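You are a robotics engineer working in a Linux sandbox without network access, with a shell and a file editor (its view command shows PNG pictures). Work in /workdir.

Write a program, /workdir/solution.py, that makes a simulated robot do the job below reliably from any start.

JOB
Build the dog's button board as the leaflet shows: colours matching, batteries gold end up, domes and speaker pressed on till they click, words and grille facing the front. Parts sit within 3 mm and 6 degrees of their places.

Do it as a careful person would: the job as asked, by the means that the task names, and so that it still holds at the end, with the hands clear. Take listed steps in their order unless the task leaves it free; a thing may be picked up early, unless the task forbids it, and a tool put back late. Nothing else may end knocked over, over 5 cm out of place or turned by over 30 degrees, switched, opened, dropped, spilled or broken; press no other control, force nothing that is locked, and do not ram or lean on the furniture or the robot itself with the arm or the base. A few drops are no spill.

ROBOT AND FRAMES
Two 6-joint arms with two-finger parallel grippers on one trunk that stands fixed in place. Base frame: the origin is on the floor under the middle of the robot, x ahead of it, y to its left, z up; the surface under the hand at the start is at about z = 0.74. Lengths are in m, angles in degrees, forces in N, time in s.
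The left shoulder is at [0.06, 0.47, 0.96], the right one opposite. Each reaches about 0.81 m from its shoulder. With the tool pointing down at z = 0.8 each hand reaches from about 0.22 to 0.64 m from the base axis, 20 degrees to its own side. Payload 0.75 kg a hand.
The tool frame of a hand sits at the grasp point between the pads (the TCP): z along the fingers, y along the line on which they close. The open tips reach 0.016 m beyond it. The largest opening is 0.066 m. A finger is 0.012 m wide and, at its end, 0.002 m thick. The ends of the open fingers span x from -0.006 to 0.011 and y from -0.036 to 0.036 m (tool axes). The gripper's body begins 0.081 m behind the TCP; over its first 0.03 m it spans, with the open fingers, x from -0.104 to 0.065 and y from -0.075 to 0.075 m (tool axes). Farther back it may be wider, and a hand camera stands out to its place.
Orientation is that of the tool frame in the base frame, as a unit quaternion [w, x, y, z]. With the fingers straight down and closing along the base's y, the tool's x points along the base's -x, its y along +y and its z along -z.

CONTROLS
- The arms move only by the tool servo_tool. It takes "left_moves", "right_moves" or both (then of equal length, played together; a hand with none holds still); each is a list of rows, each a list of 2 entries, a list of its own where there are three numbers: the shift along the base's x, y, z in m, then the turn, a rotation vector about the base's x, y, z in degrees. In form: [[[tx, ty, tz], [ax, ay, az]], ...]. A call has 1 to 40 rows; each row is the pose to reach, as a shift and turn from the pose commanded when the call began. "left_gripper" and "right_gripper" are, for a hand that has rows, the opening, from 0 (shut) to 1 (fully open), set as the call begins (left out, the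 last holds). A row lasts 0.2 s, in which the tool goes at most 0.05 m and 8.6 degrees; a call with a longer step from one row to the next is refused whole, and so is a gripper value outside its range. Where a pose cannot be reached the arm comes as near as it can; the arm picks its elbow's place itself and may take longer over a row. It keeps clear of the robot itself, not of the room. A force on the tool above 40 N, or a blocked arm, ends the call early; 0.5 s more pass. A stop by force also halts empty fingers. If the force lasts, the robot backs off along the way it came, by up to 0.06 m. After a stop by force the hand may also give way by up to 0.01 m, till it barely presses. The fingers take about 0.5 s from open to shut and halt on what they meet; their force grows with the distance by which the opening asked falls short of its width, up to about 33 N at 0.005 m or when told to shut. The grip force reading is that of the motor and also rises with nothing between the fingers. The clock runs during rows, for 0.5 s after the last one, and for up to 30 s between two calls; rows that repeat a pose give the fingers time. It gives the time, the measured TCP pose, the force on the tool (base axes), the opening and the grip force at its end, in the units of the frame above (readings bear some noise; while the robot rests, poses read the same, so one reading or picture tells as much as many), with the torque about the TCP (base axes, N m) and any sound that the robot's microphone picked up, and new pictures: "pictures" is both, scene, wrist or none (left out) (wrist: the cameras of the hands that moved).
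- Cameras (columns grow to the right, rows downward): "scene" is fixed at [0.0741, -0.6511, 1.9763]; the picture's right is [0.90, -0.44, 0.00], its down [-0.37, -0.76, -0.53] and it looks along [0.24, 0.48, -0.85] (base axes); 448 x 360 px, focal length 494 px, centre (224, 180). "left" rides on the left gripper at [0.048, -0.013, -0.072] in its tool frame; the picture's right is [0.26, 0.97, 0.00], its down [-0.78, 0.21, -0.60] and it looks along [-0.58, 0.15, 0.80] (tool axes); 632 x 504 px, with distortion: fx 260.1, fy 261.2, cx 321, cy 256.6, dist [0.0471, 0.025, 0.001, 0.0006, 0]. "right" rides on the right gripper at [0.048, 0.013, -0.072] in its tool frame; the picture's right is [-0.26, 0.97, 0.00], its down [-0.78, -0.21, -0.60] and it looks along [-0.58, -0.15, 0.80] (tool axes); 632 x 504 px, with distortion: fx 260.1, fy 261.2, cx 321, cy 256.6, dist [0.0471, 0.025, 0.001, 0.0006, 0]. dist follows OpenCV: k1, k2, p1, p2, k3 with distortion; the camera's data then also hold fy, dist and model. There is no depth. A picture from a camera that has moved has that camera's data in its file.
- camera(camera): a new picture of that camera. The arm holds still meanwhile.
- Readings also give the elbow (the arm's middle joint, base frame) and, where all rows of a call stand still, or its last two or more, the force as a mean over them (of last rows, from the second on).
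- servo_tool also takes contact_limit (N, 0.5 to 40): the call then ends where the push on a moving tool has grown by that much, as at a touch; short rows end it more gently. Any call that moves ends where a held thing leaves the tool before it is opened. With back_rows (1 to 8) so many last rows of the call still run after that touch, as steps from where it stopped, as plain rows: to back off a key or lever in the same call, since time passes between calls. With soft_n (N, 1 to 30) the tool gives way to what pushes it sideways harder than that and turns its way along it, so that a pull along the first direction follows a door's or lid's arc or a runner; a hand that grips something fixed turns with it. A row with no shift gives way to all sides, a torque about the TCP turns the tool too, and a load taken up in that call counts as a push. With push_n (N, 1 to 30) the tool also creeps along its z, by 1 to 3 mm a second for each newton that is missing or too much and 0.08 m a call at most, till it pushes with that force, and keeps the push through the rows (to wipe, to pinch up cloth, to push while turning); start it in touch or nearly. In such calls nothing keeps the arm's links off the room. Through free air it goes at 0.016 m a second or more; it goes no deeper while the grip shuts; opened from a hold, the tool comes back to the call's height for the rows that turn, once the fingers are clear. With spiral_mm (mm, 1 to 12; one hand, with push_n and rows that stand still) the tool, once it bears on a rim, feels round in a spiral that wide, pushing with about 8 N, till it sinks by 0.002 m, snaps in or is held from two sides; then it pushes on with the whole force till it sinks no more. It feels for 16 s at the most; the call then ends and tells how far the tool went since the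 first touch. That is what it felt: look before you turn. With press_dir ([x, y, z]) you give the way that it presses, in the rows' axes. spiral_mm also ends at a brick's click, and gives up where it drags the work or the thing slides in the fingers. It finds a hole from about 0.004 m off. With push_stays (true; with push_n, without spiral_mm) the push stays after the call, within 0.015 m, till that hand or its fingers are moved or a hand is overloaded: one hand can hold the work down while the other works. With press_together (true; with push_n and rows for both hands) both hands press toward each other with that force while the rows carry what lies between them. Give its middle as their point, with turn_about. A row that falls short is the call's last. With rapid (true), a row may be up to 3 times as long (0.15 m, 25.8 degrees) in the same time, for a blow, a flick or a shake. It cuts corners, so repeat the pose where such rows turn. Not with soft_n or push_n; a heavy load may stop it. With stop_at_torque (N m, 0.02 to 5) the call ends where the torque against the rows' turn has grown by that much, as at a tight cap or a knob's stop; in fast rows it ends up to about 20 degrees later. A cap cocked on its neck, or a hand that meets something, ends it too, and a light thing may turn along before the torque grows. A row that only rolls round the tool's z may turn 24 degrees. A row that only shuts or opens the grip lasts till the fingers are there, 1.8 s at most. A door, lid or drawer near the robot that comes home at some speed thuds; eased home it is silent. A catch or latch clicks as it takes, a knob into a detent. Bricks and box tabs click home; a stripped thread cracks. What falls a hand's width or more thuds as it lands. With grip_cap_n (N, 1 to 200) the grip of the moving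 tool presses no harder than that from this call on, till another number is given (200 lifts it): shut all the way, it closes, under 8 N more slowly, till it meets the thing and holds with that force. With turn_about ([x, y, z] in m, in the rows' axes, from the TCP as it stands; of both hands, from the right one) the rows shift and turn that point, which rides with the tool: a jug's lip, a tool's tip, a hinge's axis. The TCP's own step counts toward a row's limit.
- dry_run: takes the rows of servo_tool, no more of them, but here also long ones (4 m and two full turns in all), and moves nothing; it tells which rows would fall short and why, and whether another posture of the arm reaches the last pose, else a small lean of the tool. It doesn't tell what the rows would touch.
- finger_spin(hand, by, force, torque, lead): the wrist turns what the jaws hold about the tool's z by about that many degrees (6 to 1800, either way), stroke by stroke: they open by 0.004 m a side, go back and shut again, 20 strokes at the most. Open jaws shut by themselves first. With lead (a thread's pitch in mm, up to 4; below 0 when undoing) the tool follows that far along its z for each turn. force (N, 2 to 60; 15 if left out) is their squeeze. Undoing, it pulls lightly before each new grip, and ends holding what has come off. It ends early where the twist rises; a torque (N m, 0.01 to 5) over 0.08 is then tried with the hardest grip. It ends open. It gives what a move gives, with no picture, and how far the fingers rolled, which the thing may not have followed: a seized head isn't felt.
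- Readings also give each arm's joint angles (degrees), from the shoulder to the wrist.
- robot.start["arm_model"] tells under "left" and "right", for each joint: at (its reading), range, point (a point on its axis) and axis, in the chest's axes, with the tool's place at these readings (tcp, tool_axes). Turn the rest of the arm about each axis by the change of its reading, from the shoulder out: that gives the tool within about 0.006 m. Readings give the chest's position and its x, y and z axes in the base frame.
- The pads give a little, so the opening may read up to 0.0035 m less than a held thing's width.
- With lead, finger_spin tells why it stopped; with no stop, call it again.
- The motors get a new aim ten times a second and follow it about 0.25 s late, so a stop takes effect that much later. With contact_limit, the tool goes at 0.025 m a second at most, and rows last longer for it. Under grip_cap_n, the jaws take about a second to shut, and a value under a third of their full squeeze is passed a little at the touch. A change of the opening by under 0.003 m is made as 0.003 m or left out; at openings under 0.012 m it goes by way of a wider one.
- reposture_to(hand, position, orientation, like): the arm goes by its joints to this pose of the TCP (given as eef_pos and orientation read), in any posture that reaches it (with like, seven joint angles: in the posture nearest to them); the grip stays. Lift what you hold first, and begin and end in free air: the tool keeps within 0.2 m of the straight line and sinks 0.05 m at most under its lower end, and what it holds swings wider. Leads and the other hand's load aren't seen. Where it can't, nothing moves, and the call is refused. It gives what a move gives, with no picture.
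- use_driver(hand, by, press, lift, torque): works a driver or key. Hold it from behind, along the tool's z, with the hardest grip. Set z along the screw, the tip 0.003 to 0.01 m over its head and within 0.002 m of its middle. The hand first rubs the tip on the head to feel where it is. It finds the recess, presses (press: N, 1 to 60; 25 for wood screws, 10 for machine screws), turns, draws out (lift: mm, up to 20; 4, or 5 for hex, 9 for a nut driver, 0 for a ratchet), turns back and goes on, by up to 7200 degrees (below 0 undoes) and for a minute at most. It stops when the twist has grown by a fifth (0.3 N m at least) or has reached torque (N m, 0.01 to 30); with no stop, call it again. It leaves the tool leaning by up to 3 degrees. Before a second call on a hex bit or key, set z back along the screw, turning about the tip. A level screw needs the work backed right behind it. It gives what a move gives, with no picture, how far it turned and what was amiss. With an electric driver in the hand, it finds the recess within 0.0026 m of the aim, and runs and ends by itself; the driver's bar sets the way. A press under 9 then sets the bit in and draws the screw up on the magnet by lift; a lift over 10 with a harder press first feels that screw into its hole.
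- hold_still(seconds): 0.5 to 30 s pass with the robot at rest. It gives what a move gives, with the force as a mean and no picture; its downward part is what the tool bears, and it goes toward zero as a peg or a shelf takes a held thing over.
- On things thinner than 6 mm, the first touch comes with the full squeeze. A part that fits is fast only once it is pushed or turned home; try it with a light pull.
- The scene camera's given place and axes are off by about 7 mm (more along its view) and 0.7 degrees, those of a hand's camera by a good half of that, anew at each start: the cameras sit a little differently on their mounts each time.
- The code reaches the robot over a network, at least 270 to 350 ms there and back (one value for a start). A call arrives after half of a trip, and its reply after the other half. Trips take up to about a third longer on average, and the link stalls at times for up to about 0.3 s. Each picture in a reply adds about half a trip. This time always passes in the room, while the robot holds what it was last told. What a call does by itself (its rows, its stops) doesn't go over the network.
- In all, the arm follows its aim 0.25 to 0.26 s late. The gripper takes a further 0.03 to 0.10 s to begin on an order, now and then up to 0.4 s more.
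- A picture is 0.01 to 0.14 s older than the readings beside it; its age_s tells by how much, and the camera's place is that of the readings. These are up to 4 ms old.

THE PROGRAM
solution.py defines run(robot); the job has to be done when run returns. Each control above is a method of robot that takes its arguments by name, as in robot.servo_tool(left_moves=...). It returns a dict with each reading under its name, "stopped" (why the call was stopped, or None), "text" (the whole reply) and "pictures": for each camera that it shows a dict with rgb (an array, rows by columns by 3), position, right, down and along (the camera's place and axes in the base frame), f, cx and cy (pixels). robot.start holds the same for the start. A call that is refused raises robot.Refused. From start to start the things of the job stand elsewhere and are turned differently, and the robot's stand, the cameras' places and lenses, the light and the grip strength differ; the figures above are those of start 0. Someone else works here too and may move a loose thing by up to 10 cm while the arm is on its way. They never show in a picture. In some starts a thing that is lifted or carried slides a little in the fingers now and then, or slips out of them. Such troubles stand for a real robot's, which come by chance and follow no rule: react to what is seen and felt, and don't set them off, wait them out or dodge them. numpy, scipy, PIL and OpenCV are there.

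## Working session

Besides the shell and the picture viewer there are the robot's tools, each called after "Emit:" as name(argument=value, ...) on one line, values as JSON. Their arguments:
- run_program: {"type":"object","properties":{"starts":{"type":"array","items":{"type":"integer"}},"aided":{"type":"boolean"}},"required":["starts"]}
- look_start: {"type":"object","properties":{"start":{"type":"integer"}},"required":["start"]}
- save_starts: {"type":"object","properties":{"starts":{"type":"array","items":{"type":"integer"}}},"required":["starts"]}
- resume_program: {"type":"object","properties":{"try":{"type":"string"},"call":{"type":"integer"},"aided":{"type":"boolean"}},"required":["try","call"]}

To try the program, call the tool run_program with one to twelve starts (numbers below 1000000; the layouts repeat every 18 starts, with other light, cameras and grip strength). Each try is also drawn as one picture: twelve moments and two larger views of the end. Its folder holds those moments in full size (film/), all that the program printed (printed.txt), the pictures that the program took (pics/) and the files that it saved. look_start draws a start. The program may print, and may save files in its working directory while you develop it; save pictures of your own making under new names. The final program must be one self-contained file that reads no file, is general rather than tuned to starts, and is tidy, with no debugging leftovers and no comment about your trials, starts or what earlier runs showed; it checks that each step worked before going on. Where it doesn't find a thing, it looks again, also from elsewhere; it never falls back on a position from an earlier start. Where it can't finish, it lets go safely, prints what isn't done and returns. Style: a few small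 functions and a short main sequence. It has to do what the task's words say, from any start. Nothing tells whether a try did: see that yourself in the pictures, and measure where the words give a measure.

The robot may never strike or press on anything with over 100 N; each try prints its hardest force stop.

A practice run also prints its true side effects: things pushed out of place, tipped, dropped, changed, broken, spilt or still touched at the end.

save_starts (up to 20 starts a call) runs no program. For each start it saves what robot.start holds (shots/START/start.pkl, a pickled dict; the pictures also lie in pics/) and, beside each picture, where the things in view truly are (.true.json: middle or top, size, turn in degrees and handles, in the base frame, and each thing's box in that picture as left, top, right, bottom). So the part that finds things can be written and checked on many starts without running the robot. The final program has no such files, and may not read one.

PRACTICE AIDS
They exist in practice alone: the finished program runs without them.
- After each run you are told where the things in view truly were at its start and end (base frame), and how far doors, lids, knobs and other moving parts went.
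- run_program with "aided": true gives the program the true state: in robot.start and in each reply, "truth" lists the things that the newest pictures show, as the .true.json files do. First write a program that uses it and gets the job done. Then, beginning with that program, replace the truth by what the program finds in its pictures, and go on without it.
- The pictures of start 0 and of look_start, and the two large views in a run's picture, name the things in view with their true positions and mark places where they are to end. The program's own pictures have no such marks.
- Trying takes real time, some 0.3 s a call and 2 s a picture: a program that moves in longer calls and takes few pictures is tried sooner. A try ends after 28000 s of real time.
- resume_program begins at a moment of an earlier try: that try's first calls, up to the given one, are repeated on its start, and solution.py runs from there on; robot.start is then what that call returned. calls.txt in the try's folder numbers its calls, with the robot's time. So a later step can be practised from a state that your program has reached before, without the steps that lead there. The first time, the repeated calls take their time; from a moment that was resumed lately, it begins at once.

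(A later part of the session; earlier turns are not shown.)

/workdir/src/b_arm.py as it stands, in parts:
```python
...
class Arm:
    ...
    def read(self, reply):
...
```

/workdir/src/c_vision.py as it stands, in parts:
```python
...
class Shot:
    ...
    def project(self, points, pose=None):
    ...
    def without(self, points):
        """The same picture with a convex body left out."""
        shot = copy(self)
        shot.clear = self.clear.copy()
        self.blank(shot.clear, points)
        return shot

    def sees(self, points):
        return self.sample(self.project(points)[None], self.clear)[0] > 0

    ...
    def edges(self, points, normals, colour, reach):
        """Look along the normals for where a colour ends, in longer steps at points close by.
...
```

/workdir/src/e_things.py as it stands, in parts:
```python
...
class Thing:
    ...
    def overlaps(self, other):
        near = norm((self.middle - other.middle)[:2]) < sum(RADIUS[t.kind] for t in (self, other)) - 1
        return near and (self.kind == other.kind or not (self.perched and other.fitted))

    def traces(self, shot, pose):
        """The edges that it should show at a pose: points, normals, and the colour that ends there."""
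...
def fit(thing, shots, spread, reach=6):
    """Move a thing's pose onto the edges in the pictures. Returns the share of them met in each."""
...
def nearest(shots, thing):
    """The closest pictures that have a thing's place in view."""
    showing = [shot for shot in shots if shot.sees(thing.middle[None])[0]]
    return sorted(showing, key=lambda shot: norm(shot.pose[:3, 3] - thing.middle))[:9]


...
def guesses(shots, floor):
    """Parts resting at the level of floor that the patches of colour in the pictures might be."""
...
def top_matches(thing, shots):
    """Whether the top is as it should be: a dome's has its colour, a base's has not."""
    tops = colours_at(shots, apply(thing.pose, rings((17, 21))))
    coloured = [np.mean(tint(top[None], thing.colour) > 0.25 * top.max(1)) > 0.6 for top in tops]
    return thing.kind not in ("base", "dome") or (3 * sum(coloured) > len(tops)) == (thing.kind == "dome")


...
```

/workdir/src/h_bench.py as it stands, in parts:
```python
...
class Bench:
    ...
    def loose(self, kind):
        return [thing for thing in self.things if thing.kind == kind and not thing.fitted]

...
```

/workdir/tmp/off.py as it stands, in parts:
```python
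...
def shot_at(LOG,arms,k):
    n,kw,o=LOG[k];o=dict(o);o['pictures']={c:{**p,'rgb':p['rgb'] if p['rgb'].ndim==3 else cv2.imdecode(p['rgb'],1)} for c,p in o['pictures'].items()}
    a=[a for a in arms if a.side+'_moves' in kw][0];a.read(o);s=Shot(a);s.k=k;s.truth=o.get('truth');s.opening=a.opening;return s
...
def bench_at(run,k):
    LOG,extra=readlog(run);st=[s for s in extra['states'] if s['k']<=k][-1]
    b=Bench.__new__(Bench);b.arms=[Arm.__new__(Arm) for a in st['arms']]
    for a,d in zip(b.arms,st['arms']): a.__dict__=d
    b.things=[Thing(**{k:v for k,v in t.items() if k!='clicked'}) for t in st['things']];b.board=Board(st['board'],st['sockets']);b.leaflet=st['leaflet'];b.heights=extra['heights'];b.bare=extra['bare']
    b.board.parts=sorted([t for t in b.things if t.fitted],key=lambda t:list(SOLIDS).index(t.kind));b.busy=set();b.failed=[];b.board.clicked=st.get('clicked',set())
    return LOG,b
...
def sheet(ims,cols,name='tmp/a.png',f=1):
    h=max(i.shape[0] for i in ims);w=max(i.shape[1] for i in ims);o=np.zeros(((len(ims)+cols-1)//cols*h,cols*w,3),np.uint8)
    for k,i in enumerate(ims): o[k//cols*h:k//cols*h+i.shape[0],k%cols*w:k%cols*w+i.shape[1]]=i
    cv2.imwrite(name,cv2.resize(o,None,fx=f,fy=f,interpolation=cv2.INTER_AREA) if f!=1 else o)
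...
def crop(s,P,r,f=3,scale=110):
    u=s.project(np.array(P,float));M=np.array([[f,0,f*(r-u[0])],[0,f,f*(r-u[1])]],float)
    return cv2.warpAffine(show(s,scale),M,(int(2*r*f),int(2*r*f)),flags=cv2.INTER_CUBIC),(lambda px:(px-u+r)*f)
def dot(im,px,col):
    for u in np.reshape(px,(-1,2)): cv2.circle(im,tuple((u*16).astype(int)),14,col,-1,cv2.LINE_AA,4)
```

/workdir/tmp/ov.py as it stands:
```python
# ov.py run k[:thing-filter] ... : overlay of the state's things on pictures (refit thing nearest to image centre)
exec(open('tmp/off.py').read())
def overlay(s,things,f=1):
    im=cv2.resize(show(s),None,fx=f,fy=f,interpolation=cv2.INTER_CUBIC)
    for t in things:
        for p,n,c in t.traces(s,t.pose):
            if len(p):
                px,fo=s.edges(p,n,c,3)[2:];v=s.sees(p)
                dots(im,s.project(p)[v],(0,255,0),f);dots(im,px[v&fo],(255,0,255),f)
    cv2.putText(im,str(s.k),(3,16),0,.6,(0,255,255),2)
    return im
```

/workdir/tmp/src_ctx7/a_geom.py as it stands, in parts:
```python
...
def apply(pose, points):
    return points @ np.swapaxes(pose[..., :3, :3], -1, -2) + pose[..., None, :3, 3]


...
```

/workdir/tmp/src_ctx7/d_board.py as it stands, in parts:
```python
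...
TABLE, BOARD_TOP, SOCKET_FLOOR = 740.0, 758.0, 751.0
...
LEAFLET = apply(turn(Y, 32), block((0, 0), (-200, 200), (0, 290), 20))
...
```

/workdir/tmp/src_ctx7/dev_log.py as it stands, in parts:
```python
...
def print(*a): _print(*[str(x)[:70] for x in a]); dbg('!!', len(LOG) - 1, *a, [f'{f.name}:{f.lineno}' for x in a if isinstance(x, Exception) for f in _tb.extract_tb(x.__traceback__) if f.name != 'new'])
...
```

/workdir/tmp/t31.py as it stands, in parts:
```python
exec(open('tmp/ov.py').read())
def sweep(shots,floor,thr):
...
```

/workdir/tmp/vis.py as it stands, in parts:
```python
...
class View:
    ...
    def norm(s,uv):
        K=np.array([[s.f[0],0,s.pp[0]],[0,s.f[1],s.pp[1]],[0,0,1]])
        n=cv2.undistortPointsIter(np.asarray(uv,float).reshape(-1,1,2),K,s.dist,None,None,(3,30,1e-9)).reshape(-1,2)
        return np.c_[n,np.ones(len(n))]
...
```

```bash
cd /workdir; for s in 15 16 3 5; do echo == $s; sed -n '/## .* speaker/,$p' runs/026_start$s/dbg.txt | grep  "slide\|push\|RIM\|PUT\|measure.*speaker\|descend.*open 2\|heard" | sed -E 's/descend ([0-9]+) (\w+) J3 [0-9.]+ .*(\[[^]]*\] \[[^]]*\]) rot/descend \1 \2 \3 rot/' | cut -c1-150; done
```

```text
== 15
    descend 870 True [-0.3  0.2  1.4] [ 0.5  0.2 -2.5] rot [-0.  -0.1 -0. ] Fz 2.1 open 27.2
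    slide 871 [-0.2 -4.5] [-1.  -3.4 -2.6  0.3 -1.   0. ] [ 4.3 -0.7  1.6]
    slide 872 [-4.5  0.2] [-1.1  0.6 -0.1 -0.6  0.8 -0. ] [-0.2  1.2  1.2]
    push 873 [6] went [-0.2  0.1 -0.1] [-0.2 -0.2 -0.2] Fz [10.0, 5.8] F [ 9.  -0.7 10. ] 
    RIM 874 white speaker {} [ 0.3 -3.1  1.8] [-0.5 -0.5 -0.2]
    descend 885 True [ 0.1 -1.4  1.6] [ 0.  -0.5 -2.7] rot [-0.4 -0.2  0.2] Fz 1.6 open 27.2
    slide 886 [-0.2 -4.5] [-1.2 -2.6 -2.4  0.7 -0.5 -0. ] [-4.4  3.6  3.7]
    slide 887 [-4.5  0.2] [-0.1  0.7  1.2 -0.7  0.9  0.1] [-2.1  4.2  1.9]
    push 888 [6] went [-0.2  0.3 -0.2] [-0.1  0.1  0.3] Fz [8.9, 4.2] F [ 1.6 -1.   8.9] 
    RIM 889 white speaker {} [-0.1 -2.5  3. ] [-0.5  0.3  0.6]
    descend 900 True [-0.1 -0.8 -0.2] [-0.2 -0.5 -2.9] rot [-0.1 -0.1 -0.2] Fz 1.6 open 27.2
    slide 901 [-0.2 -4.5] [-0.7 -1.8 -1.9  0.5 -0.5  0.2] [-5.9  4.9  4.5]
    slide 902 [-4.5  0.2] [ 0.1  0.   0.4 -0.7  0.5  0.1] [ 2.8 -1.3  1.1]
    push 903 [6] went [ 0.   0.2 -0.2] [-0.1 -0.1  0.2] Fz [9.9, 5.7] F [ 6.3 -0.1  9.9] 
    RIM 904 white speaker {} [ 0.4 -2.2  2.4] [-0.4 -0.1  0.2]
    descend 915 True [0.2 0.  1.4] [ 0.1 -0.  -2.3] rot [-0.  -0.1  0. ] Fz 1.2 open 27.2
    slide 916 [-0.2 -4.5] [-1.8 -3.2 -2.3  0.5 -0.5 -0. ] [-1.4  2.6  1.2]
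    slide 917 [-4.5  0.2] [ 0.1  0.6 -1.  -0.7  0.4 -0.4] [ 1.4  0.7 -1. ]
    push 918 [6] went [-0.7  0.8 -1.9] [-0.1 -0.1  0.1] Fz [9.2, 4.1] F [9.5 0.8 9.2] 
    PUT 919 white speaker {} [-0.4 -2.4 -0.5] [-0.4 -0.4 -0.3]
    measure 926 white speaker True [ 2.7  0.4  0.5  1.1 -5.9  2.3] out 
    measure 934 white speaker True [ 0.2  0.3  0.6  0.3 -0.3  0.2] high 
      heard 947 snap
    push 947 [8, 14, 20, 25, 30, 34] went [-1.1  0.1 -0.8] [-0.2  0.2 -0. ] Fz [15.7, 8.2] F [12.2 -0.1 15.7] 
    measure 953 white speaker True [ 2.6 -0.9 -2.  -0.7 -0.9 -0.6] None 
    measure 958 white speaker False [0. 0. 0. 0. 0. 0.] None 
    measure 967 white speaker True [ 1.7  0.  -0.8  0.3 -2.2 -0.1] None 
== 16
    descend 879 True [-0.4 -0.8  0.3] [ 0.1  0.1 -1.5] rot [-0.3 -0.4 -0. ] Fz 2.0 open 27.2
    slide 880 [-0.  -4.5] [-0.  -2.7 -0.9  0.  -1.  -0.3] [0.1 3.3 3.5]
    slide 881 [-4.5  0. ] [-2.8  0.2 -0.4 -0.2  2.2  0.8] [-6.6  3.4  2.9]
    push 882 [6] went [-0.8  0.1 -0.6] [0.1 0.4 0.3] Fz [9.4, 6.0] F [6.5 0.4 9.4] 
    RIM 883 white speaker {} [-1.7 -3.5  3.6] [-0.4  1.1  0.7]
    descend 894 True [ 0.1 -0.3  3.2] [-1.2 -0.3 -4.3] rot [-0.4  0.   0. ] Fz 2.4 open 27.2
    slide 895 [-0.  -4.5] [ 1.  -0.5 -0.3  0.2 -0.6 -0.1] [-7.9  8.6  4.5]
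    slide 896 [-4.5  0. ] [-1.1  0.2 -0.1 -0.2  1.1  0.4] [0.4 1.2 0.7]
    push 897 [6] went [-0.6  0.4 -2. ] [ 0.3 -0.2  0.1] Fz [8.3, 7.2] F [ 5.5 -0.8  8.3] 
    PUT 898 white speaker {} [-1.7 -0.2  0.4] [-0.2  0.3  0.5]
    measure 905 white speaker True [ 0.1  0.   1.4  0.6 -0.3  0.1] high 
      heard 917 snap
    push 917 [8, 14, 20, 25, 30, 34] went [-1.6  0.  -0.8] [0.1 0.2 0. ] Fz [12.7, 5.1] F [13.3  0.1 12.7] 
    measure 923 white speaker True [ 1.   0.4 -1.1 -0.3 -0.2 -0.1] None 
    measure 928 white speaker True [ 0.4  0.3 -1.6  0.4  0.8  0. ] None 
== 3
    descend 911 True [0.2 0.7 0.1] [-0.5  0.6 -3.7] rot [ 0.1 -0.1 -0.1] Fz 1.5 open 27.2
    slide 912 [ 0.1 -4.5] [-1.  -3.4 -0.6 -0.6 -0.1  0. ] [-1.8  2.2  2.3]
    slide 913 [-4.5 -0.1] [-0.8  0.1 -0.7  0.3 -0.2  0.5] [0.5 2.7 2.7]
    push 914 [6] went [-0.1  0.3 -0.5] [-0.  -0.2  0.2] Fz [13.0, 6.7] F [10.1 -0.6 13. ] 
    RIM 915 white speaker {} [ 0.2 -3.   1.5] [-0.2 -0.5  0.6]
    descend 926 True [-0.3 -0.6 -0.6] [-0.7 -0.7 -3.4] rot [-0.3  0.3  0. ] Fz 1.4 open 27.0
    slide 927 [ 0.1 -4.5] [-0.1 -2.3 -1.  -0.4 -0.2 -0. ] [-0.8  3.1  4.4]
    slide 928 [-4.5 -0.1] [-0.8 -0.1 -0.7  0.3 -0.2  0.6] [2.  2.2 2.5]
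    push 929 [6] went [-0.   0.1 -0.3] [ 0.  -0.1  0.3] Fz [11.8, 6.9] F [ 8.8  0.6 11.8] 
    RIM 930 white speaker {} [ 0.1 -3.   1.6] [-0.4 -0.2  0.9]
    descend 941 True [-0.3  0.2 -0.6] [-0.2  0.1 -3.1] rot [-0.  -0.2  0.1] Fz 1.8 open 27.0
    slide 942 [ 0.1 -4.5] [-0.3 -2.4 -1.8 -0.5 -0.2 -0.1] [-2.2  1.9  1.3]
    slide 943 [-4.5 -0.1] [-1.2 -0.6 -1.   0.5 -0.1  0.3] [ 6.9 -3.5  6.1]
    push 944 [6] went [-0.3  0.  -0.3] [-0.1 -0.2  0.1] Fz [8.5, 6.5] F [3.4 0.2 8.5] 
    PUT 945 white speaker {} [ 0.3 -3.1  0.9] [-0.1 -0.7  0.4]
    measure 952 white speaker True [ 1.2 -0.5 -0.2 -0.2 -1.  -0.5] high 
      heard 965 snap
    push 965 [8, 14, 20, 25, 30, 34] went [-0.9 -0.2 -0.7] [ 0.1 -0.1 -0. ] Fz [12.1, 6.0] F [ 0.6 -0.1 12.1] 
    measure 971 white speaker True [ 1.5 -0.1 -1.7 -0.2 -1.  -0.3] None 
    measure 976 white speaker True [ 0.8  0.  -1.1  0.1 -1.2  0.1] None 
== 5
    descend 875 False [ 0.7 -0.7 -0.9] [ 1.  -0.7 -0.9] rot [ 0.5 -0.4  0.2] Fz 19.9 open 27.2
    PUT 875 white speaker {} [ 1.  -0.7 -0.9] [ 0.5 -0.4  0.2]
    descend 907 True [-0.4  0.1  0.2] [-0.3  0.3 -2.5] rot [ 0.  -0.1 -0. ] Fz 1.3 open 27.2
    slide 908 [ 0.  -4.5] [-0.1 -2.6 -2.2 -0.4 -0.2 -0.1] [-3.   2.1  2. ]
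    slide 909 [-4.5 -0. ] [-2.  -0.8 -0.7  0.4 -0.3  0.2] [ 4.5 -2.5  2.6]
    push 910 [6] went [-0.2  0.2 -0.3] [-0.1 -0.2 -0. ] Fz [12.9, 5.5] F [11.2 -0.5 12.9] 
    PUT 911 white speaker {} [ 0.  -3.5  1.3] [-0.1 -0.9  0.1]
    measure 918 white speaker True [-0.1 -1.1 -0.1 -0.2  0.5 -0.5] high 
      heard 931 snap
    push 931 [8, 14, 20, 25, 30, 34] went [-1.1  0.2 -1. ] [ 0.1 -0.1 -0. ] Fz [16.4, 8.2] F [10.7  0.4 16.4] 
    measure 937 white speaker True [ 0.8 -0.9 -1.5  0.1  0.1 -0.2] None 
    measure 942 white speaker True [ 0.2 -0.4 -1.4  0.7  0.8  0.4] None 
```

```bash
cd /workdir; cat > tmp/t32.py <<'E'
exec(open('tmp/ov.py').read())
ims=[]
for run,kind in (('026_start3','dome'),('026_start5','speaker')):
    LOG,b0=bench_at(run,100);LOG,b=bench_at(run,470)
    t=[t for t in b.loose(kind) if kind=='speaker' or str(t) not in map(str,b0.things)][0]
    S=[shot_at(LOG,b.arms,k).without(apply(b.leaflet,LEAFLET)) for k in range(1,99 if kind=='dome' else 77) if LOG[k][2].get('pictures')][1:]
    N=nearest(S,t);print(t,t.middle,[s.k for s in N],fit(t,N,t.freedom).round(2),t.middle,top_matches(t,N))
    print([(str(g),g.middle,fit(g,nearest(S,g),g.freedom).round(2)) for g in guesses(S,TABLE) if norm(g.middle-t.middle)<25 and g.kind==kind][:4])
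    print([(str(o),o.middle) for o in b0.things if o.overlaps(t)])
    for s in (N*6)[:6]:
        im,f=crop(s,t.middle,75,1.5)
        for p,n,c in t.traces(s,t.pose):
            px,fo=s.edges(p,n,c,3)[2:];v=s.sees(p);dot(im,f(s.project(p)[v]),(0,255,0));dot(im,f(px[v&fo]),(255,0,255))
        ims.append(im)
sheet(ims,6)
E
python3 tmp/t32.py
```

```text
yellow dome [ 548.6 -201.2  751. ] [98, 76, 74, 96, 72, 52, 68, 64, 92] [0.6 1.  0.7 0.5 1.  0.6 0.6 0.6] [ 548.7 -201.1  751. ] False
[('yellow dome', array([ 542.2, -189.6,  751. ]), array([0., 0., 0., 0., 0., 0., 0., 0.])), ('yellow dome', array([ 539.9, -185.9,  751. ]), array([0., 0., 0., 0., 0., 0., 0., 0., 0.])), ('yellow dome', array([ 535.5, -193.7,  751. ]), array([0., 0., 0., 0., 0., 0., 0., 0., 0.])), ('yellow dome', array([ 536.1, -191.4,  751. ]), array([0., 0., 0., 0., 0., 0., 0., 0., 0.]))]
[]
white speaker [237.  -79.1 763. ] [66, 44, 64, 62, 23] [0.9 0.6 1.  0.9 0.9] [236.9 -79.3 763. ] True
[('white speaker', array([237.2, -79.1, 763. ]), array([0.9, 0.7, 1. , 0.9, 0.9]))]
[('white speaker', array([237. , -79.1, 763. ]))]
```

View /workdir/tmp/a.png

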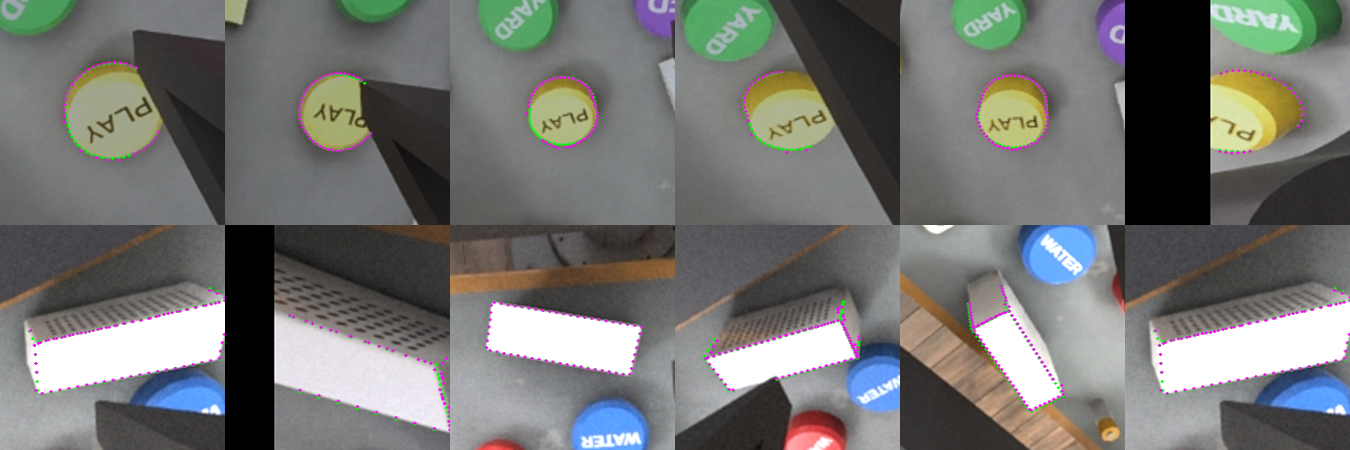

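```bash
cd /workdir; wc -l src/*; cat build.sh; cat tmp/ed.py; ls runs | tail -20
```

```text
  102 src/a_geom.py
  217 src/b_arm.py
  165 src/c_vision.py
   50 src/d_board.py
   81 src/dev_log.py
  288 src/e_things.py
  126 src/f_plan.py
  137 src/g_moves.py
  222 src/h_bench.py
  352 src/i_job.py
   34 src/x1.py
   30 src/x2.py
   63 src/x3.py
   20 src/x4.py
   18 src/x5.py
   35 src/x6.py
   19 src/x7.py
 1959 total
#!/bin/bash
# ./build.sh            -> the plain program;   ./build.sh a b ... -> with src/a.py src/b.py appended
cd /workdir; cat src/[a-i]_*.py > solution.py
for f in "$@"; do cat src/$f.py >> solution.py; done
python3 -m py_compile solution.py
def sub(path, old, new):
    s=open(path).read(); assert s.count(old)==1,(path,old[:50],s.count(old)); open(path,'w').write(s.replace(old,new))
def between(path, a, b, new):
    s=open(path).read(); i=s.index(a); j=s.index(b,i) if b else len(s); open(path,'w').write(s[:i]+new+s[j:])
A,B,C,D,E,F,G,H,I=['src/%s.py'%n for n in 'a_geom b_arm c_vision d_board e_things f_plan g_moves h_bench i_job'.split()];DEV='src/dev_log.py'
018_start10
018_start2
018_start7
019_start1
020_start0
020_start2
021_start0
021_start2
022_start12
022_start4
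023_start4
024_start4
025_start13
025_start15
025_start16
025_start4
026_start15
026_start16
026_start3
026_start5
```

```bash
cd /workdir; cat src/a_geom.py src/b_arm.py src/c_vision.py
```

```text
"""Build the dog's button board: six bases, six batteries, six domes, then the speaker.

Lengths are in mm, angles in degrees, and poses are 4x4 matrices in the robot's base frame.
"""
from contextlib import suppress
from copy import copy
from dataclasses import dataclass, replace
from itertools import chain, combinations, product, repeat

import cv2
import numpy as np
from numpy.linalg import inv, norm
from scipy.optimize import least_squares
from scipy.spatial.transform import Rotation


class Trouble(Exception):
    """A step could not be done."""


class Lost(Trouble):
    """A part is not where it should be."""


# ---------------------------------------------------------------- geometry

X, Y, Z = range(3)


def shift(x=0.0, y=0.0, z=0.0):
    offset = np.stack(np.broadcast_arrays(x, y, z), -1)
    pose = np.tile(np.eye(4), offset.shape[:-1] + (1, 1))
    pose[..., :3, 3] = offset
    return pose


def turn(axis, degrees):
    angle = np.radians(degrees)
    i, j = (axis + 1) % 3, (axis + 2) % 3
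    pose = np.tile(np.eye(4), np.shape(angle) + (1, 1))
    pose[..., i, i] = pose[..., j, j] = np.cos(angle)
    pose[..., j, i], pose[..., i, j] = np.sin(angle), -np.sin(angle)
    return pose


def nudge(v):
    """The pose made of a shift v[:3] and a rotation vector v[3:]."""
    pose = np.eye(4)
    pose[:3, :3], pose[:3, 3] = cv2.Rodrigues(np.radians(v[3:]))[0], v[:3]
    return pose


def gap(start, end):
    """Shift and rotation vector, in base axes, that take one pose to another."""
    rotation = Rotation.from_matrix(end[:3, :3] @ start[:3, :3].T)
    return np.r_[end[:3, 3] - start[:3, 3], rotation.as_rotvec(degrees=True)]


def moved(pose, v):
    """The pose shifted by v[:3] and turned about its own origin by v[3:], in base axes."""
    return shift(*pose[:3, 3]) @ nudge(v) @ shift(*-pose[:3, 3]) @ pose


def apply(pose, points):
    return points @ np.swapaxes(pose[..., :3, :3], -1, -2) + pose[..., None, :3, 3]


def bearing(v):
    return np.degrees(np.arctan2(v[..., 1], v[..., 0]))


def wrap(degrees):
    return (degrees + 180) % 360 - 180


def downward(azimuth, tilt, roll=0.0):
    """Fingers down, their tips leaning by tilt towards the azimuth."""
    return turn(Z, azimuth) @ turn(Y, -tilt) @ turn(X, roll) @ turn(Y, 180)


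def rings(*radius_height):
    a = np.linspace(0, 2 * np.pi, 48, endpoint=False)
    return np.vstack([np.c_[r * np.cos(a), r * np.sin(a), np.full(48, z)] for r, z in radius_height])


def block(xs, ys, zs, step):
    axes = [np.linspace(a, b, 1 + int(np.ceil(abs(b - a) / step))) for a, b in (xs, ys, zs)]
    return np.array(list(product(*axes)))


def solve(misses, spread):
    """The correction, expected within spread, that best explains misses of about 1 and outliers."""
    spread = np.asarray(spread, float)
    free = np.diag(spread)[:, spread > 0]

    def cost(u):
        miss = misses(free @ u)
        return np.r_[np.sign(miss) * np.sqrt(np.log1p(miss ** 2)), u]

    return free @ least_squares(cost, np.zeros(free.shape[1]), method="lm", ftol=1e-4).x


# ---------------------------------------------------------------- the arms

UPPER_ARM, FOREARM, HAND, REACH = (60.0, 0.0, 300.0), 300.0, 199.7, 598.5
LOWEST, HIGHEST = np.array([[-173, -102, 22, -173, 4, -173], [173, 70, 173, 173, 124, 173]])
SPARE = np.array([3, 1.2, 10, 8, 8, 13])            # what a planned pose leaves of a joint's range
PLAY = np.array([0.12, 1.0, 0.3, 0.1, 0.15, 0.1])   # a joint rests this far short of its command
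SAG = 0.0025                                        # the shoulder sinks this much per mm of reach
STIFFNESS = np.array([43, 265, 227, 30, 100, 10])   # N m per radian
OPEN, HOVER = 66.0, 45.0


class Arm:
    """One arm. Its joint angles q are as read; `errors` turns them into true poses."""

    def __init__(self, robot, side):
        self.robot, self.side = robot, side
        self.shoulder = np.array([60.0, 470.0 if side == "left" else -470.0, 960.0])
        self.mounts = []                # the camera's pose on the hand, as each picture gives it
        self.errors = np.zeros(18)      # six each for the joints, the camera's mount and the stand
        self.clicks = 0
        self.read(robot.start)
        self.command, self.leads = self.forward(self.q), np.zeros(6)

    def forward(self, q):
        q = np.moveaxis(q, -1, 0)
        return (shift(*self.shoulder) @ turn(Z, q[0]) @ turn(Y, q[1]) @ shift(*UPPER_ARM)
                @ turn(Y, q[2]) @ shift(z=FOREARM) @ turn(Z, q[3]) @ turn(Y, q[4])
                @ turn(Z, q[5]) @ shift(z=HAND))

    def inverse(self, pose):
        wrist = pose[..., :3, 3] - HAND * pose[..., :3, 2] - self.shoulder
        upper, crank = norm(UPPER_ARM), np.arctan2(UPPER_ARM[0], UPPER_ARM[2])
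        cosine = ((wrist ** 2).sum(-1) - upper ** 2 - FOREARM ** 2) / (2 * upper * FOREARM)
        bend = np.arccos(np.clip(cosine, -1, 1))
        lean = np.arctan2(norm(wrist[..., :2], axis=-1), wrist[..., 2]) - crank
        lean = lean - np.arctan2(FOREARM * np.sin(bend), upper + FOREARM * np.cos(bend))
        waist, shoulder, elbow = bearing(wrist), np.degrees(lean), np.degrees(bend + crank)
        m = turn(Y, -shoulder - elbow) @ turn(Z, -waist) @ pose
        return np.stack([waist, shoulder, elbow, bearing(m[..., :2, 2]),
                         np.degrees(np.arccos(np.clip(m[..., 2, 2], -1, 1))),
                         bearing(m[..., 2, :2] * [-1, 1])], -1)

    def joints(self, pose, spare=0):
        """Joint readings at which the tool truly has this pose; NaN where it is out of reach."""
        q = self.inverse(inv(self.stand(self.errors)) @ pose) - self.errors[:6]
        return np.where(((q > LOWEST + spare) & (q < HIGHEST - spare)).all(-1, keepdims=True), q, np.nan)

    def reach(self, pose):
        q = self.joints(pose)
        if np.isnan(q).any():
            raise Trouble("a place is out of reach")
        return q

    def stand(self, errors):
        return moved(shift(*self.shoulder), errors[12:]) @ shift(*-self.shoulder)

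    def tool(self, q=None, errors=None):
        """The tool's true pose, by default as it is now."""
        errors = self.errors if errors is None else errors
        return self.stand(errors) @ self.forward((self.q if q is None else q) + errors[:6])

    def lens(self):
        """The camera's true pose in the tool frame."""
        return moved(nudge(np.mean(self.mounts, 0)), self.errors[6:12])

    def heading(self, point):
        return bearing(point[..., :2] - self.shoulder[:2])

    def wrist(self, pose):
        """The wrist's x, y and z from the shoulder."""
        return np.moveaxis(pose[..., :3, 3] - HAND * pose[..., :3, 2] - self.shoulder - self.errors[12:15], -1, 0)

    def raised(self, pose, height, back=0.0):
        """The pose higher up, drawn towards the shoulder by back and as far as the reach demands."""
        x, y, z = self.wrist(pose)
        reach = np.maximum(norm([x, y, z], axis=0), REACH)
        limit = np.sqrt(np.maximum(reach ** 2 - (z + height) ** 2, 0))
        inward = np.minimum(np.hypot(x, y) - back, limit) / np.hypot(x, y) - 1
        return shift(x * inward, y * inward, height) @ pose

    def over(self, pose, height):
        """The pose higher up, on a slope along which neither shoulder nor elbow has to turn back."""
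        (x, y, z), forearm = self.wrist(pose), np.radians(self.inverse(pose)[1:3].sum())
        slope = np.clip(0.6 * z / np.hypot(x, y) + 0.4 / np.tan(forearm), -0.2, 0.2)
        return self.raised(pose, height, slope * max(height, 0))

    def read(self, reply):
        side = self.side
        pose = shift(*1000 * np.array(reply[side + "_eef_pos"]))
        pose[:3, :3] = Rotation.from_quat(np.roll(reply[side + "_orientation"], -1)).as_matrix()
        self.q, self.reply = self.inverse(pose), reply
        self.opening = 1000 * reply[side + "_opening"]
        self.force = np.array(reply[side + "_force"])
        self.clicks += any(sound in str(reply.get("heard")) for sound in ("snap", "click"))

    def call(self, control, **arguments):
        try:
            self.read(getattr(self.robot, control)(**arguments))
        except self.robot.Refused as reason:
            raise Trouble(f"a move was refused: {reason}") from reason

    def send(self, poses, opening=None, **options):
        """Command these poses in turn. Returns why the call was stopped, or None."""
        rows = []
        for pose in poses:
            last = rows[-1] if rows else self.command
            step = gap(last, pose)
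            count = 1 + int(max(norm(step[:3]) / 46, norm(step[3:]) / 8))
            rows += [moved(last, step * (k + 1) / count) for k in range(count)]
        if opening is not None:
            options[self.side + "_gripper"] = min(opening / OPEN, 1.0)
        for first in range(0, len(rows), 40):
            batch = rows[first:first + 40]
            steps = [gap(self.command, pose) for pose in batch]
            options[self.side + "_moves"] = [[list(s[:3] / 1000), list(s[3:])] for s in steps]
            self.call("servo_tool", **options)
            if stopped := self.reply["stopped"]:
                self.relax()
                return stopped
            self.command = batch[-1]
        return None

    def aim(self, q, last=None):
        """The command that brings the joints to q, coming from last, in spite of their sag and play."""
        if last is not None:
            self.leads = np.clip(self.leads + (q - last) / 0.15, -1, 1)
        sag = SAG * norm(self.forward(q)[:2, 3] - self.shoulder[:2]) * np.eye(6)[1]
        return self.forward(q + PLAY * self.leads - sag)

    def path(self, start, end, step=30.0):
        """Poses from start to end, with the wrist on a straight line."""
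        ends = []
        for pose in (start, end):
            wrist = pose[:3, 3] - HAND * pose[:3, 2]
            upright = turn(Z, -self.heading(wrist)) @ pose @ turn(Y, 180)
            angles = Rotation.from_matrix(upright[:3, :3]).as_euler("ZYX", degrees=True)
            ends.append(np.r_[wrist, angles[0] + self.heading(wrist), -angles[1], angles[2]])
        change = ends[1] - ends[0]
        count = 1 + int(max(norm(gap(start, end)[:3]), 5 * norm(change[3:])) / step)
        v = np.linspace(ends[0], ends[1], count + 1)[1:].T
        return shift(*v[:3]) @ downward(*v[3:]) @ shift(z=HAND)

    def move(self, *stops, step=30.0, **options):
        """Go through true tool poses."""
        self.reach(stops[-1])
        path = self.joints(np.concatenate([self.path(a, b, step) for a, b in zip((self.tool(),) + stops, stops)]))
        path = path[~np.isnan(path[:, 0])]
        stopped = self.send(map(self.aim, path, [self.q, *path]), **options)
        if stopped or norm((self.tool() - stops[-1])[:3, 3]) > 30:
            self.relax()
            raise Trouble(stopped or "an arm was held back")

    def step(self, command):
        """Go a short way by the joints. That is steadier than the servo, and makes the command known."""
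        quaternion = np.roll(Rotation.from_matrix(command[:3, :3]).as_quat(), 1)
        self.call("reposture_to", hand=self.side, position=list(command[:3, 3] / 1000),
                  orientation=list(quaternion), like=list(self.reply[self.side + "_joint angles"]))
        self.command = command

    def relax(self):
        """Stop pressing on anything."""
        self.step(self.aim(self.q))

    def creep(self, poses):
        for pose in poses:
            self.step(self.aim(self.reach(pose), self.q))

    def descend(self, goal, depth=0.0):
        """Step down the slope to a pose, then straight on by depth. Returns False if blocked.

        The wrist, which has little play, makes up for the sideways miss of each step.
        """
        if self.q[1] > self.reach(self.over(goal, 30))[1] + 0.3:        # the shoulder is too low to begin
            self.creep([self.over(goal, 42)])
        self.leads = np.clip((self.reach(goal) - self.reach(self.over(goal, 4))) / 0.06, -1, 1)
        level = (self.tool() - goal)[Z, 3]
        height, trim = min(level - 2, 30), np.zeros(3)
        for gain in chain([0.5, 0.7], repeat(0.45)):
            height -= np.clip(level + depth, 2.5, 4)
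            wrist = self.over(goal, height) @ shift(z=-HAND)
            swing = np.degrees(np.cross([0, 0, 1], trim) / (HAND * goal[Z, Z]))
            self.step(self.aim(self.reach(moved(wrist, np.r_[0, 0, 0, swing]) @ shift(z=HAND))))
            level = (self.tool() - goal)[Z, 3]
            if level < 1 - depth or level > height + 7:
                return level < 1 - depth
            trim += gain * (level > 0) * (self.over(goal, level) - self.tool())[:3, 3]

    def slide(self, x, y):
        """Shift the tool a little on its level, while the shoulder and the elbow rest."""
        light = np.eye(6)[[0, 3, 4, 5]]
        effects = np.transpose([gap(self.tool(), self.tool(self.q + joint)) for joint in light])
        weights = np.array([1, 1, 1, 0.3, 0.3, 3])
        change = np.linalg.lstsq(effects * weights[:, None], [x, y, 0, 0, 0, 0], rcond=None)[0] @ light
        self.step(self.forward(self.inverse(self.command) + change + PLAY * np.sign(change) * light.sum(0)))

    def push(self, forces):
        """Bear straight down with each force in turn until there is a click, then ease off."""
        start, clicks = self.q, self.clicks
        levers = (self.forward(start + np.eye(6) / 100) - self.forward(start))[:, Z, 3] * 100
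        bend = -np.degrees(np.degrees(levers / 1000) / STIFFNESS)       # of the joints, per newton
        for newtons in forces:
            if self.send([self.aim(start + newtons * bend, self.q)] * 3) or self.clicks > clicks:
                break
        self.relax()

    def feel(self):
        """Go straight down till the tool bears on something, then ease off."""
        self.send([self.command] * 10, push_n=10, press_dir=[0, 0, -1])
        self.relax()

    def rest(self, rows=1, **options):
        """Stand still, with the command drawn back into the joints' play so that they don't creep."""
        q = self.inverse(self.command) - PLAY * self.leads * 0.6
        self.leads = self.leads * 0.4
        return self.send([self.forward(q)] * rows, **options)


# ---------------------------------------------------------------- pictures

HUES = {"red": (357, 13), "orange": (22, 11), "yellow": (51, 13), "green": (135, 35),
        "blue": (214, 19), "purple": (272, 27), "gold": (37, 14)}       # middle, half width
COLOURS = list(HUES)[:6]
WHITE = 1.35        # lighter than the table
NEAR = 110.0        # closer than this, a part's rounded edges are wider than a pixel
CELL = 2.0
GRID = np.stack(np.meshgrid(np.arange(100, 940, CELL), np.arange(-660, 760, CELL), indexing="ij"), -1)


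def fingers(opening):
    """Points of the two fingers in the tool frame."""
    sections = [(16, -3, 8, 3), (8, -6, 11, 5), (0, -9, 13, 8), (-10, -13, 16, 13),
                (-20, -18, 19, 18), (-32, -24, 22, 24), (-45, -30, 25, 28), (-60, -30, 25, 42)]
    finger = np.vstack([block((back, front), (opening / 2, opening / 2 + thick), (z, z), 14)
                        for z, back, front, thick in sections])
    return finger, finger * [1, -1, 1]


def tint(rgb, colour):
    """How strongly pixels show a colour."""
    if colour == "white":
        return rgb.min(-1)
    hue, saturation, value = np.moveaxis(cv2.cvtColor(rgb, cv2.COLOR_RGB2HSV), -1, 0)
    middle, width = HUES[colour]
    return saturation * value * np.clip((width + 2 - abs(wrap(hue - middle))) / 4, 0, 1)


class Shot:
    """A picture from a hand camera, scaled so that the grey of the room reads 1."""

    def __init__(self, arm):
        arm.rest(4, pictures="wrist")
        picture = arm.reply["pictures"][arm.side]
        read = shift(*1000 * np.array(picture["position"]))
        read[:3, :3] = np.array([picture["right"], picture["down"], picture["along"]]).T
        self.arm, self.q, self.mount = arm, arm.q, inv(arm.forward(arm.q)) @ read
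        arm.mounts.append(gap(np.eye(4), self.mount))
        self.focal = np.array([picture["f"], picture["fy"]])
        self.centre = np.array([picture["cx"], picture["cy"]])
        self.distortion = np.array(picture["dist"], float)
        self.rgb = picture["rgb"].astype(np.float32)
        self.opening = arm.opening
        self.locate()
        pixels = self.rgb[self.clear > 0][::7]
        grey = pixels[np.ptp(pixels, axis=1) < 0.2 * pixels.max(1)]
        self.rgb /= np.median(grey, axis=0)

    def locate(self):
        """Set the camera's pose, and mark the pixels that are clear of the fingers."""
        self.pose, self.patches = self.placed(self.arm.errors), {}
        self.clear = np.zeros(self.rgb.shape[:2], np.uint8)
        self.clear[4:-4, 4:-4] = 1
        for finger in fingers(self.opening + 2):
            self.blank(self.clear, apply(self.arm.tool(self.q), finger))

    def placed(self, errors):
        """The camera's true pose, given the arm's errors."""
        return self.arm.tool(self.q, errors) @ moved(self.mount, errors[6:12])

    def project(self, points, pose=None):
        pose = self.pose if pose is None else pose
        local = (points - pose[:3, 3]) @ pose[:3, :3]
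        xy = local[..., :2] / np.maximum(local[..., 2:], 1.0)
        k1, k2, p1, p2, _ = self.distortion
        r2 = np.minimum((xy ** 2).sum(-1, keepdims=True), 4.0)
        near = np.clip(xy, -2, 2)
        return self.centre + self.focal * (
            xy * (1 + k1 * r2 + k2 * r2 ** 2) + 2 * near * (near @ [[p2], [p1]]) + r2 * [p2, p1])

    def rays(self, pixels):
        matrix = np.diag([*self.focal, 1.0])
        matrix[:2, 2] = self.centre
        xy = cv2.undistortPoints(np.reshape(pixels, (-1, 1, 2)).astype(float), matrix, self.distortion)
        return np.c_[xy[:, 0], np.ones(len(xy))] @ self.pose[:3, :3].T

    def ground(self, pixels, z):
        """Where the pixels' rays meet the level z."""
        rays, eye = self.rays(pixels), self.pose[:3, 3]
        return eye + rays * (z - eye[2]) / np.minimum(rays[:, 2:], -1e-3)

    def sample(self, pixels, image=None):
        pixels = pixels.astype(np.float32)
        return cv2.remap(self.rgb if image is None else image, pixels[..., 0], pixels[..., 1],
                         cv2.INTER_LINEAR)

    def blank(self, mask, points):
        """Clear the silhouette of a convex body in a mask."""
        ahead = points[(points - self.pose[:3, 3]) @ self.pose[:3, 2] > 5]
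        if len(ahead):
            cv2.fillConvexPoly(mask, cv2.convexHull(self.project(ahead).astype(np.int32)), 0)

    def without(self, points):
        """The same picture with a convex body left out."""
        shot = copy(self)
        shot.clear = self.clear.copy()
        self.blank(shot.clear, points)
        return shot

    def sees(self, points):
        return self.sample(self.project(points)[None], self.clear)[0] > 0

    def blobs(self, colour, z):
        """Middle, width, length and bearing, on the level z, of each patch of a colour or hole in it."""
        if colour not in self.patches:
            mask = self.clear * (tint(self.rgb, colour) > 0.3 * self.rgb.max(-1) + 0.06)
            self.patches[colour] = cv2.findContours(mask, cv2.RETR_LIST, cv2.CHAIN_APPROX_SIMPLE)[0]
        for contour in self.patches[colour]:
            if cv2.contourArea(contour) > 20:
                middle, (a, b), angle = cv2.minAreaRect(self.ground(contour, z)[:, :2].astype(np.float32))
                yield np.array([*middle, z]), min(a, b), max(a, b), angle + 90 * (b > a)

    def outline(self, points):
        """Points spaced round the silhouette of a convex body, and their outward normals."""
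        pixels = self.project(points)
        hull = cv2.convexHull(pixels.astype(np.float32), returnPoints=False)[:, 0]
        hull = np.r_[hull, hull[0]]
        length = np.r_[0, np.cumsum(norm(np.diff(pixels[hull], axis=0), axis=1))]
        along = np.linspace(0, length[-1], 56, endpoint=False)
        here, ahead = (np.column_stack([np.interp(along + d, length, c) for c in points[hull].T])
                       for d in (0.1, 0.6))
        tangents = self.project(ahead) - self.project(here)
        return here, tangents[:, ::-1] * [1, -1] / (norm(tangents, axis=1, keepdims=True) + 1e-9)

    def edges(self, points, normals, colour, reach):
        """Look along the normals for where a colour ends, in longer steps at points close by.

        Returns the points, their normals in steps per pixel, the edges' pixels, and which were found.
        """
        steps = np.arange(-reach - 2, reach + 2.1, 0.5)
        zoom = np.maximum(NEAR / norm(points - self.pose[:3, 3], axis=1, keepdims=True), 1)
        pixels, normals = self.project(points), normals * zoom
        lines = pixels[:, None] + steps[:, None] * normals[:, None]
        sideways = normals[:, None, ::-1] * [1, -1]

        def strip(middle):
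            return tint(sum(self.sample(lines + (middle + k) * sideways) for k in (-1, 0, 1)) / 3, colour)

        level = np.max([strip(k) for k in (-4, -2, 0, 2, 4)], 0) if colour == "white" else strip(0)
        drop = level[:, 2:-6] - level[:, 6:-2]
        ends = level[:, 8:] < 0.5 * level[:, :-8]
        if colour == "white":       # its faces may be lighter or darker than what is next to them
            drop, ends = abs(drop), np.maximum(level[:, 8:], level[:, :-8]) > 0.7
        best = np.clip((drop * ends).argmax(1), 1, drop.shape[1] - 2)
        before, peak, after = (drop[np.arange(len(best)), best + k] for k in (-1, 0, 1))
        offset = steps[4 + best] + 0.25 * (after - before) / np.maximum(2 * peak - before - after, 1e-6)
        found = (peak > 0.05) & (peak >= before) & (peak >= after) & ends[np.arange(len(best)), best]
        return points, normals / zoom ** 2, pixels + offset[:, None] * normals, found


def level_cells(z):
    return np.dstack([GRID, np.full(GRID.shape[:2], z)])


def average(shots, images, points):
    """For each point, the mean of the images at its pixels; NaN where no picture shows it."""
    count = points.size // 3
    rows, total = np.resize(points, (count // 1000 + 1, 1000, 3)), np.zeros((count, 2))
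    for shot, image in zip(shots, images):
        image = np.dstack([image * shot.clear, shot.clear]).astype(np.float32)
        total += shot.sample(shot.project(rows), image).reshape(-1, 2)[:count]
    return (total[:, 0] / np.where(total[:, 1] > 0.5, total[:, 1], np.nan)).reshape(points.shape[:-1])
```

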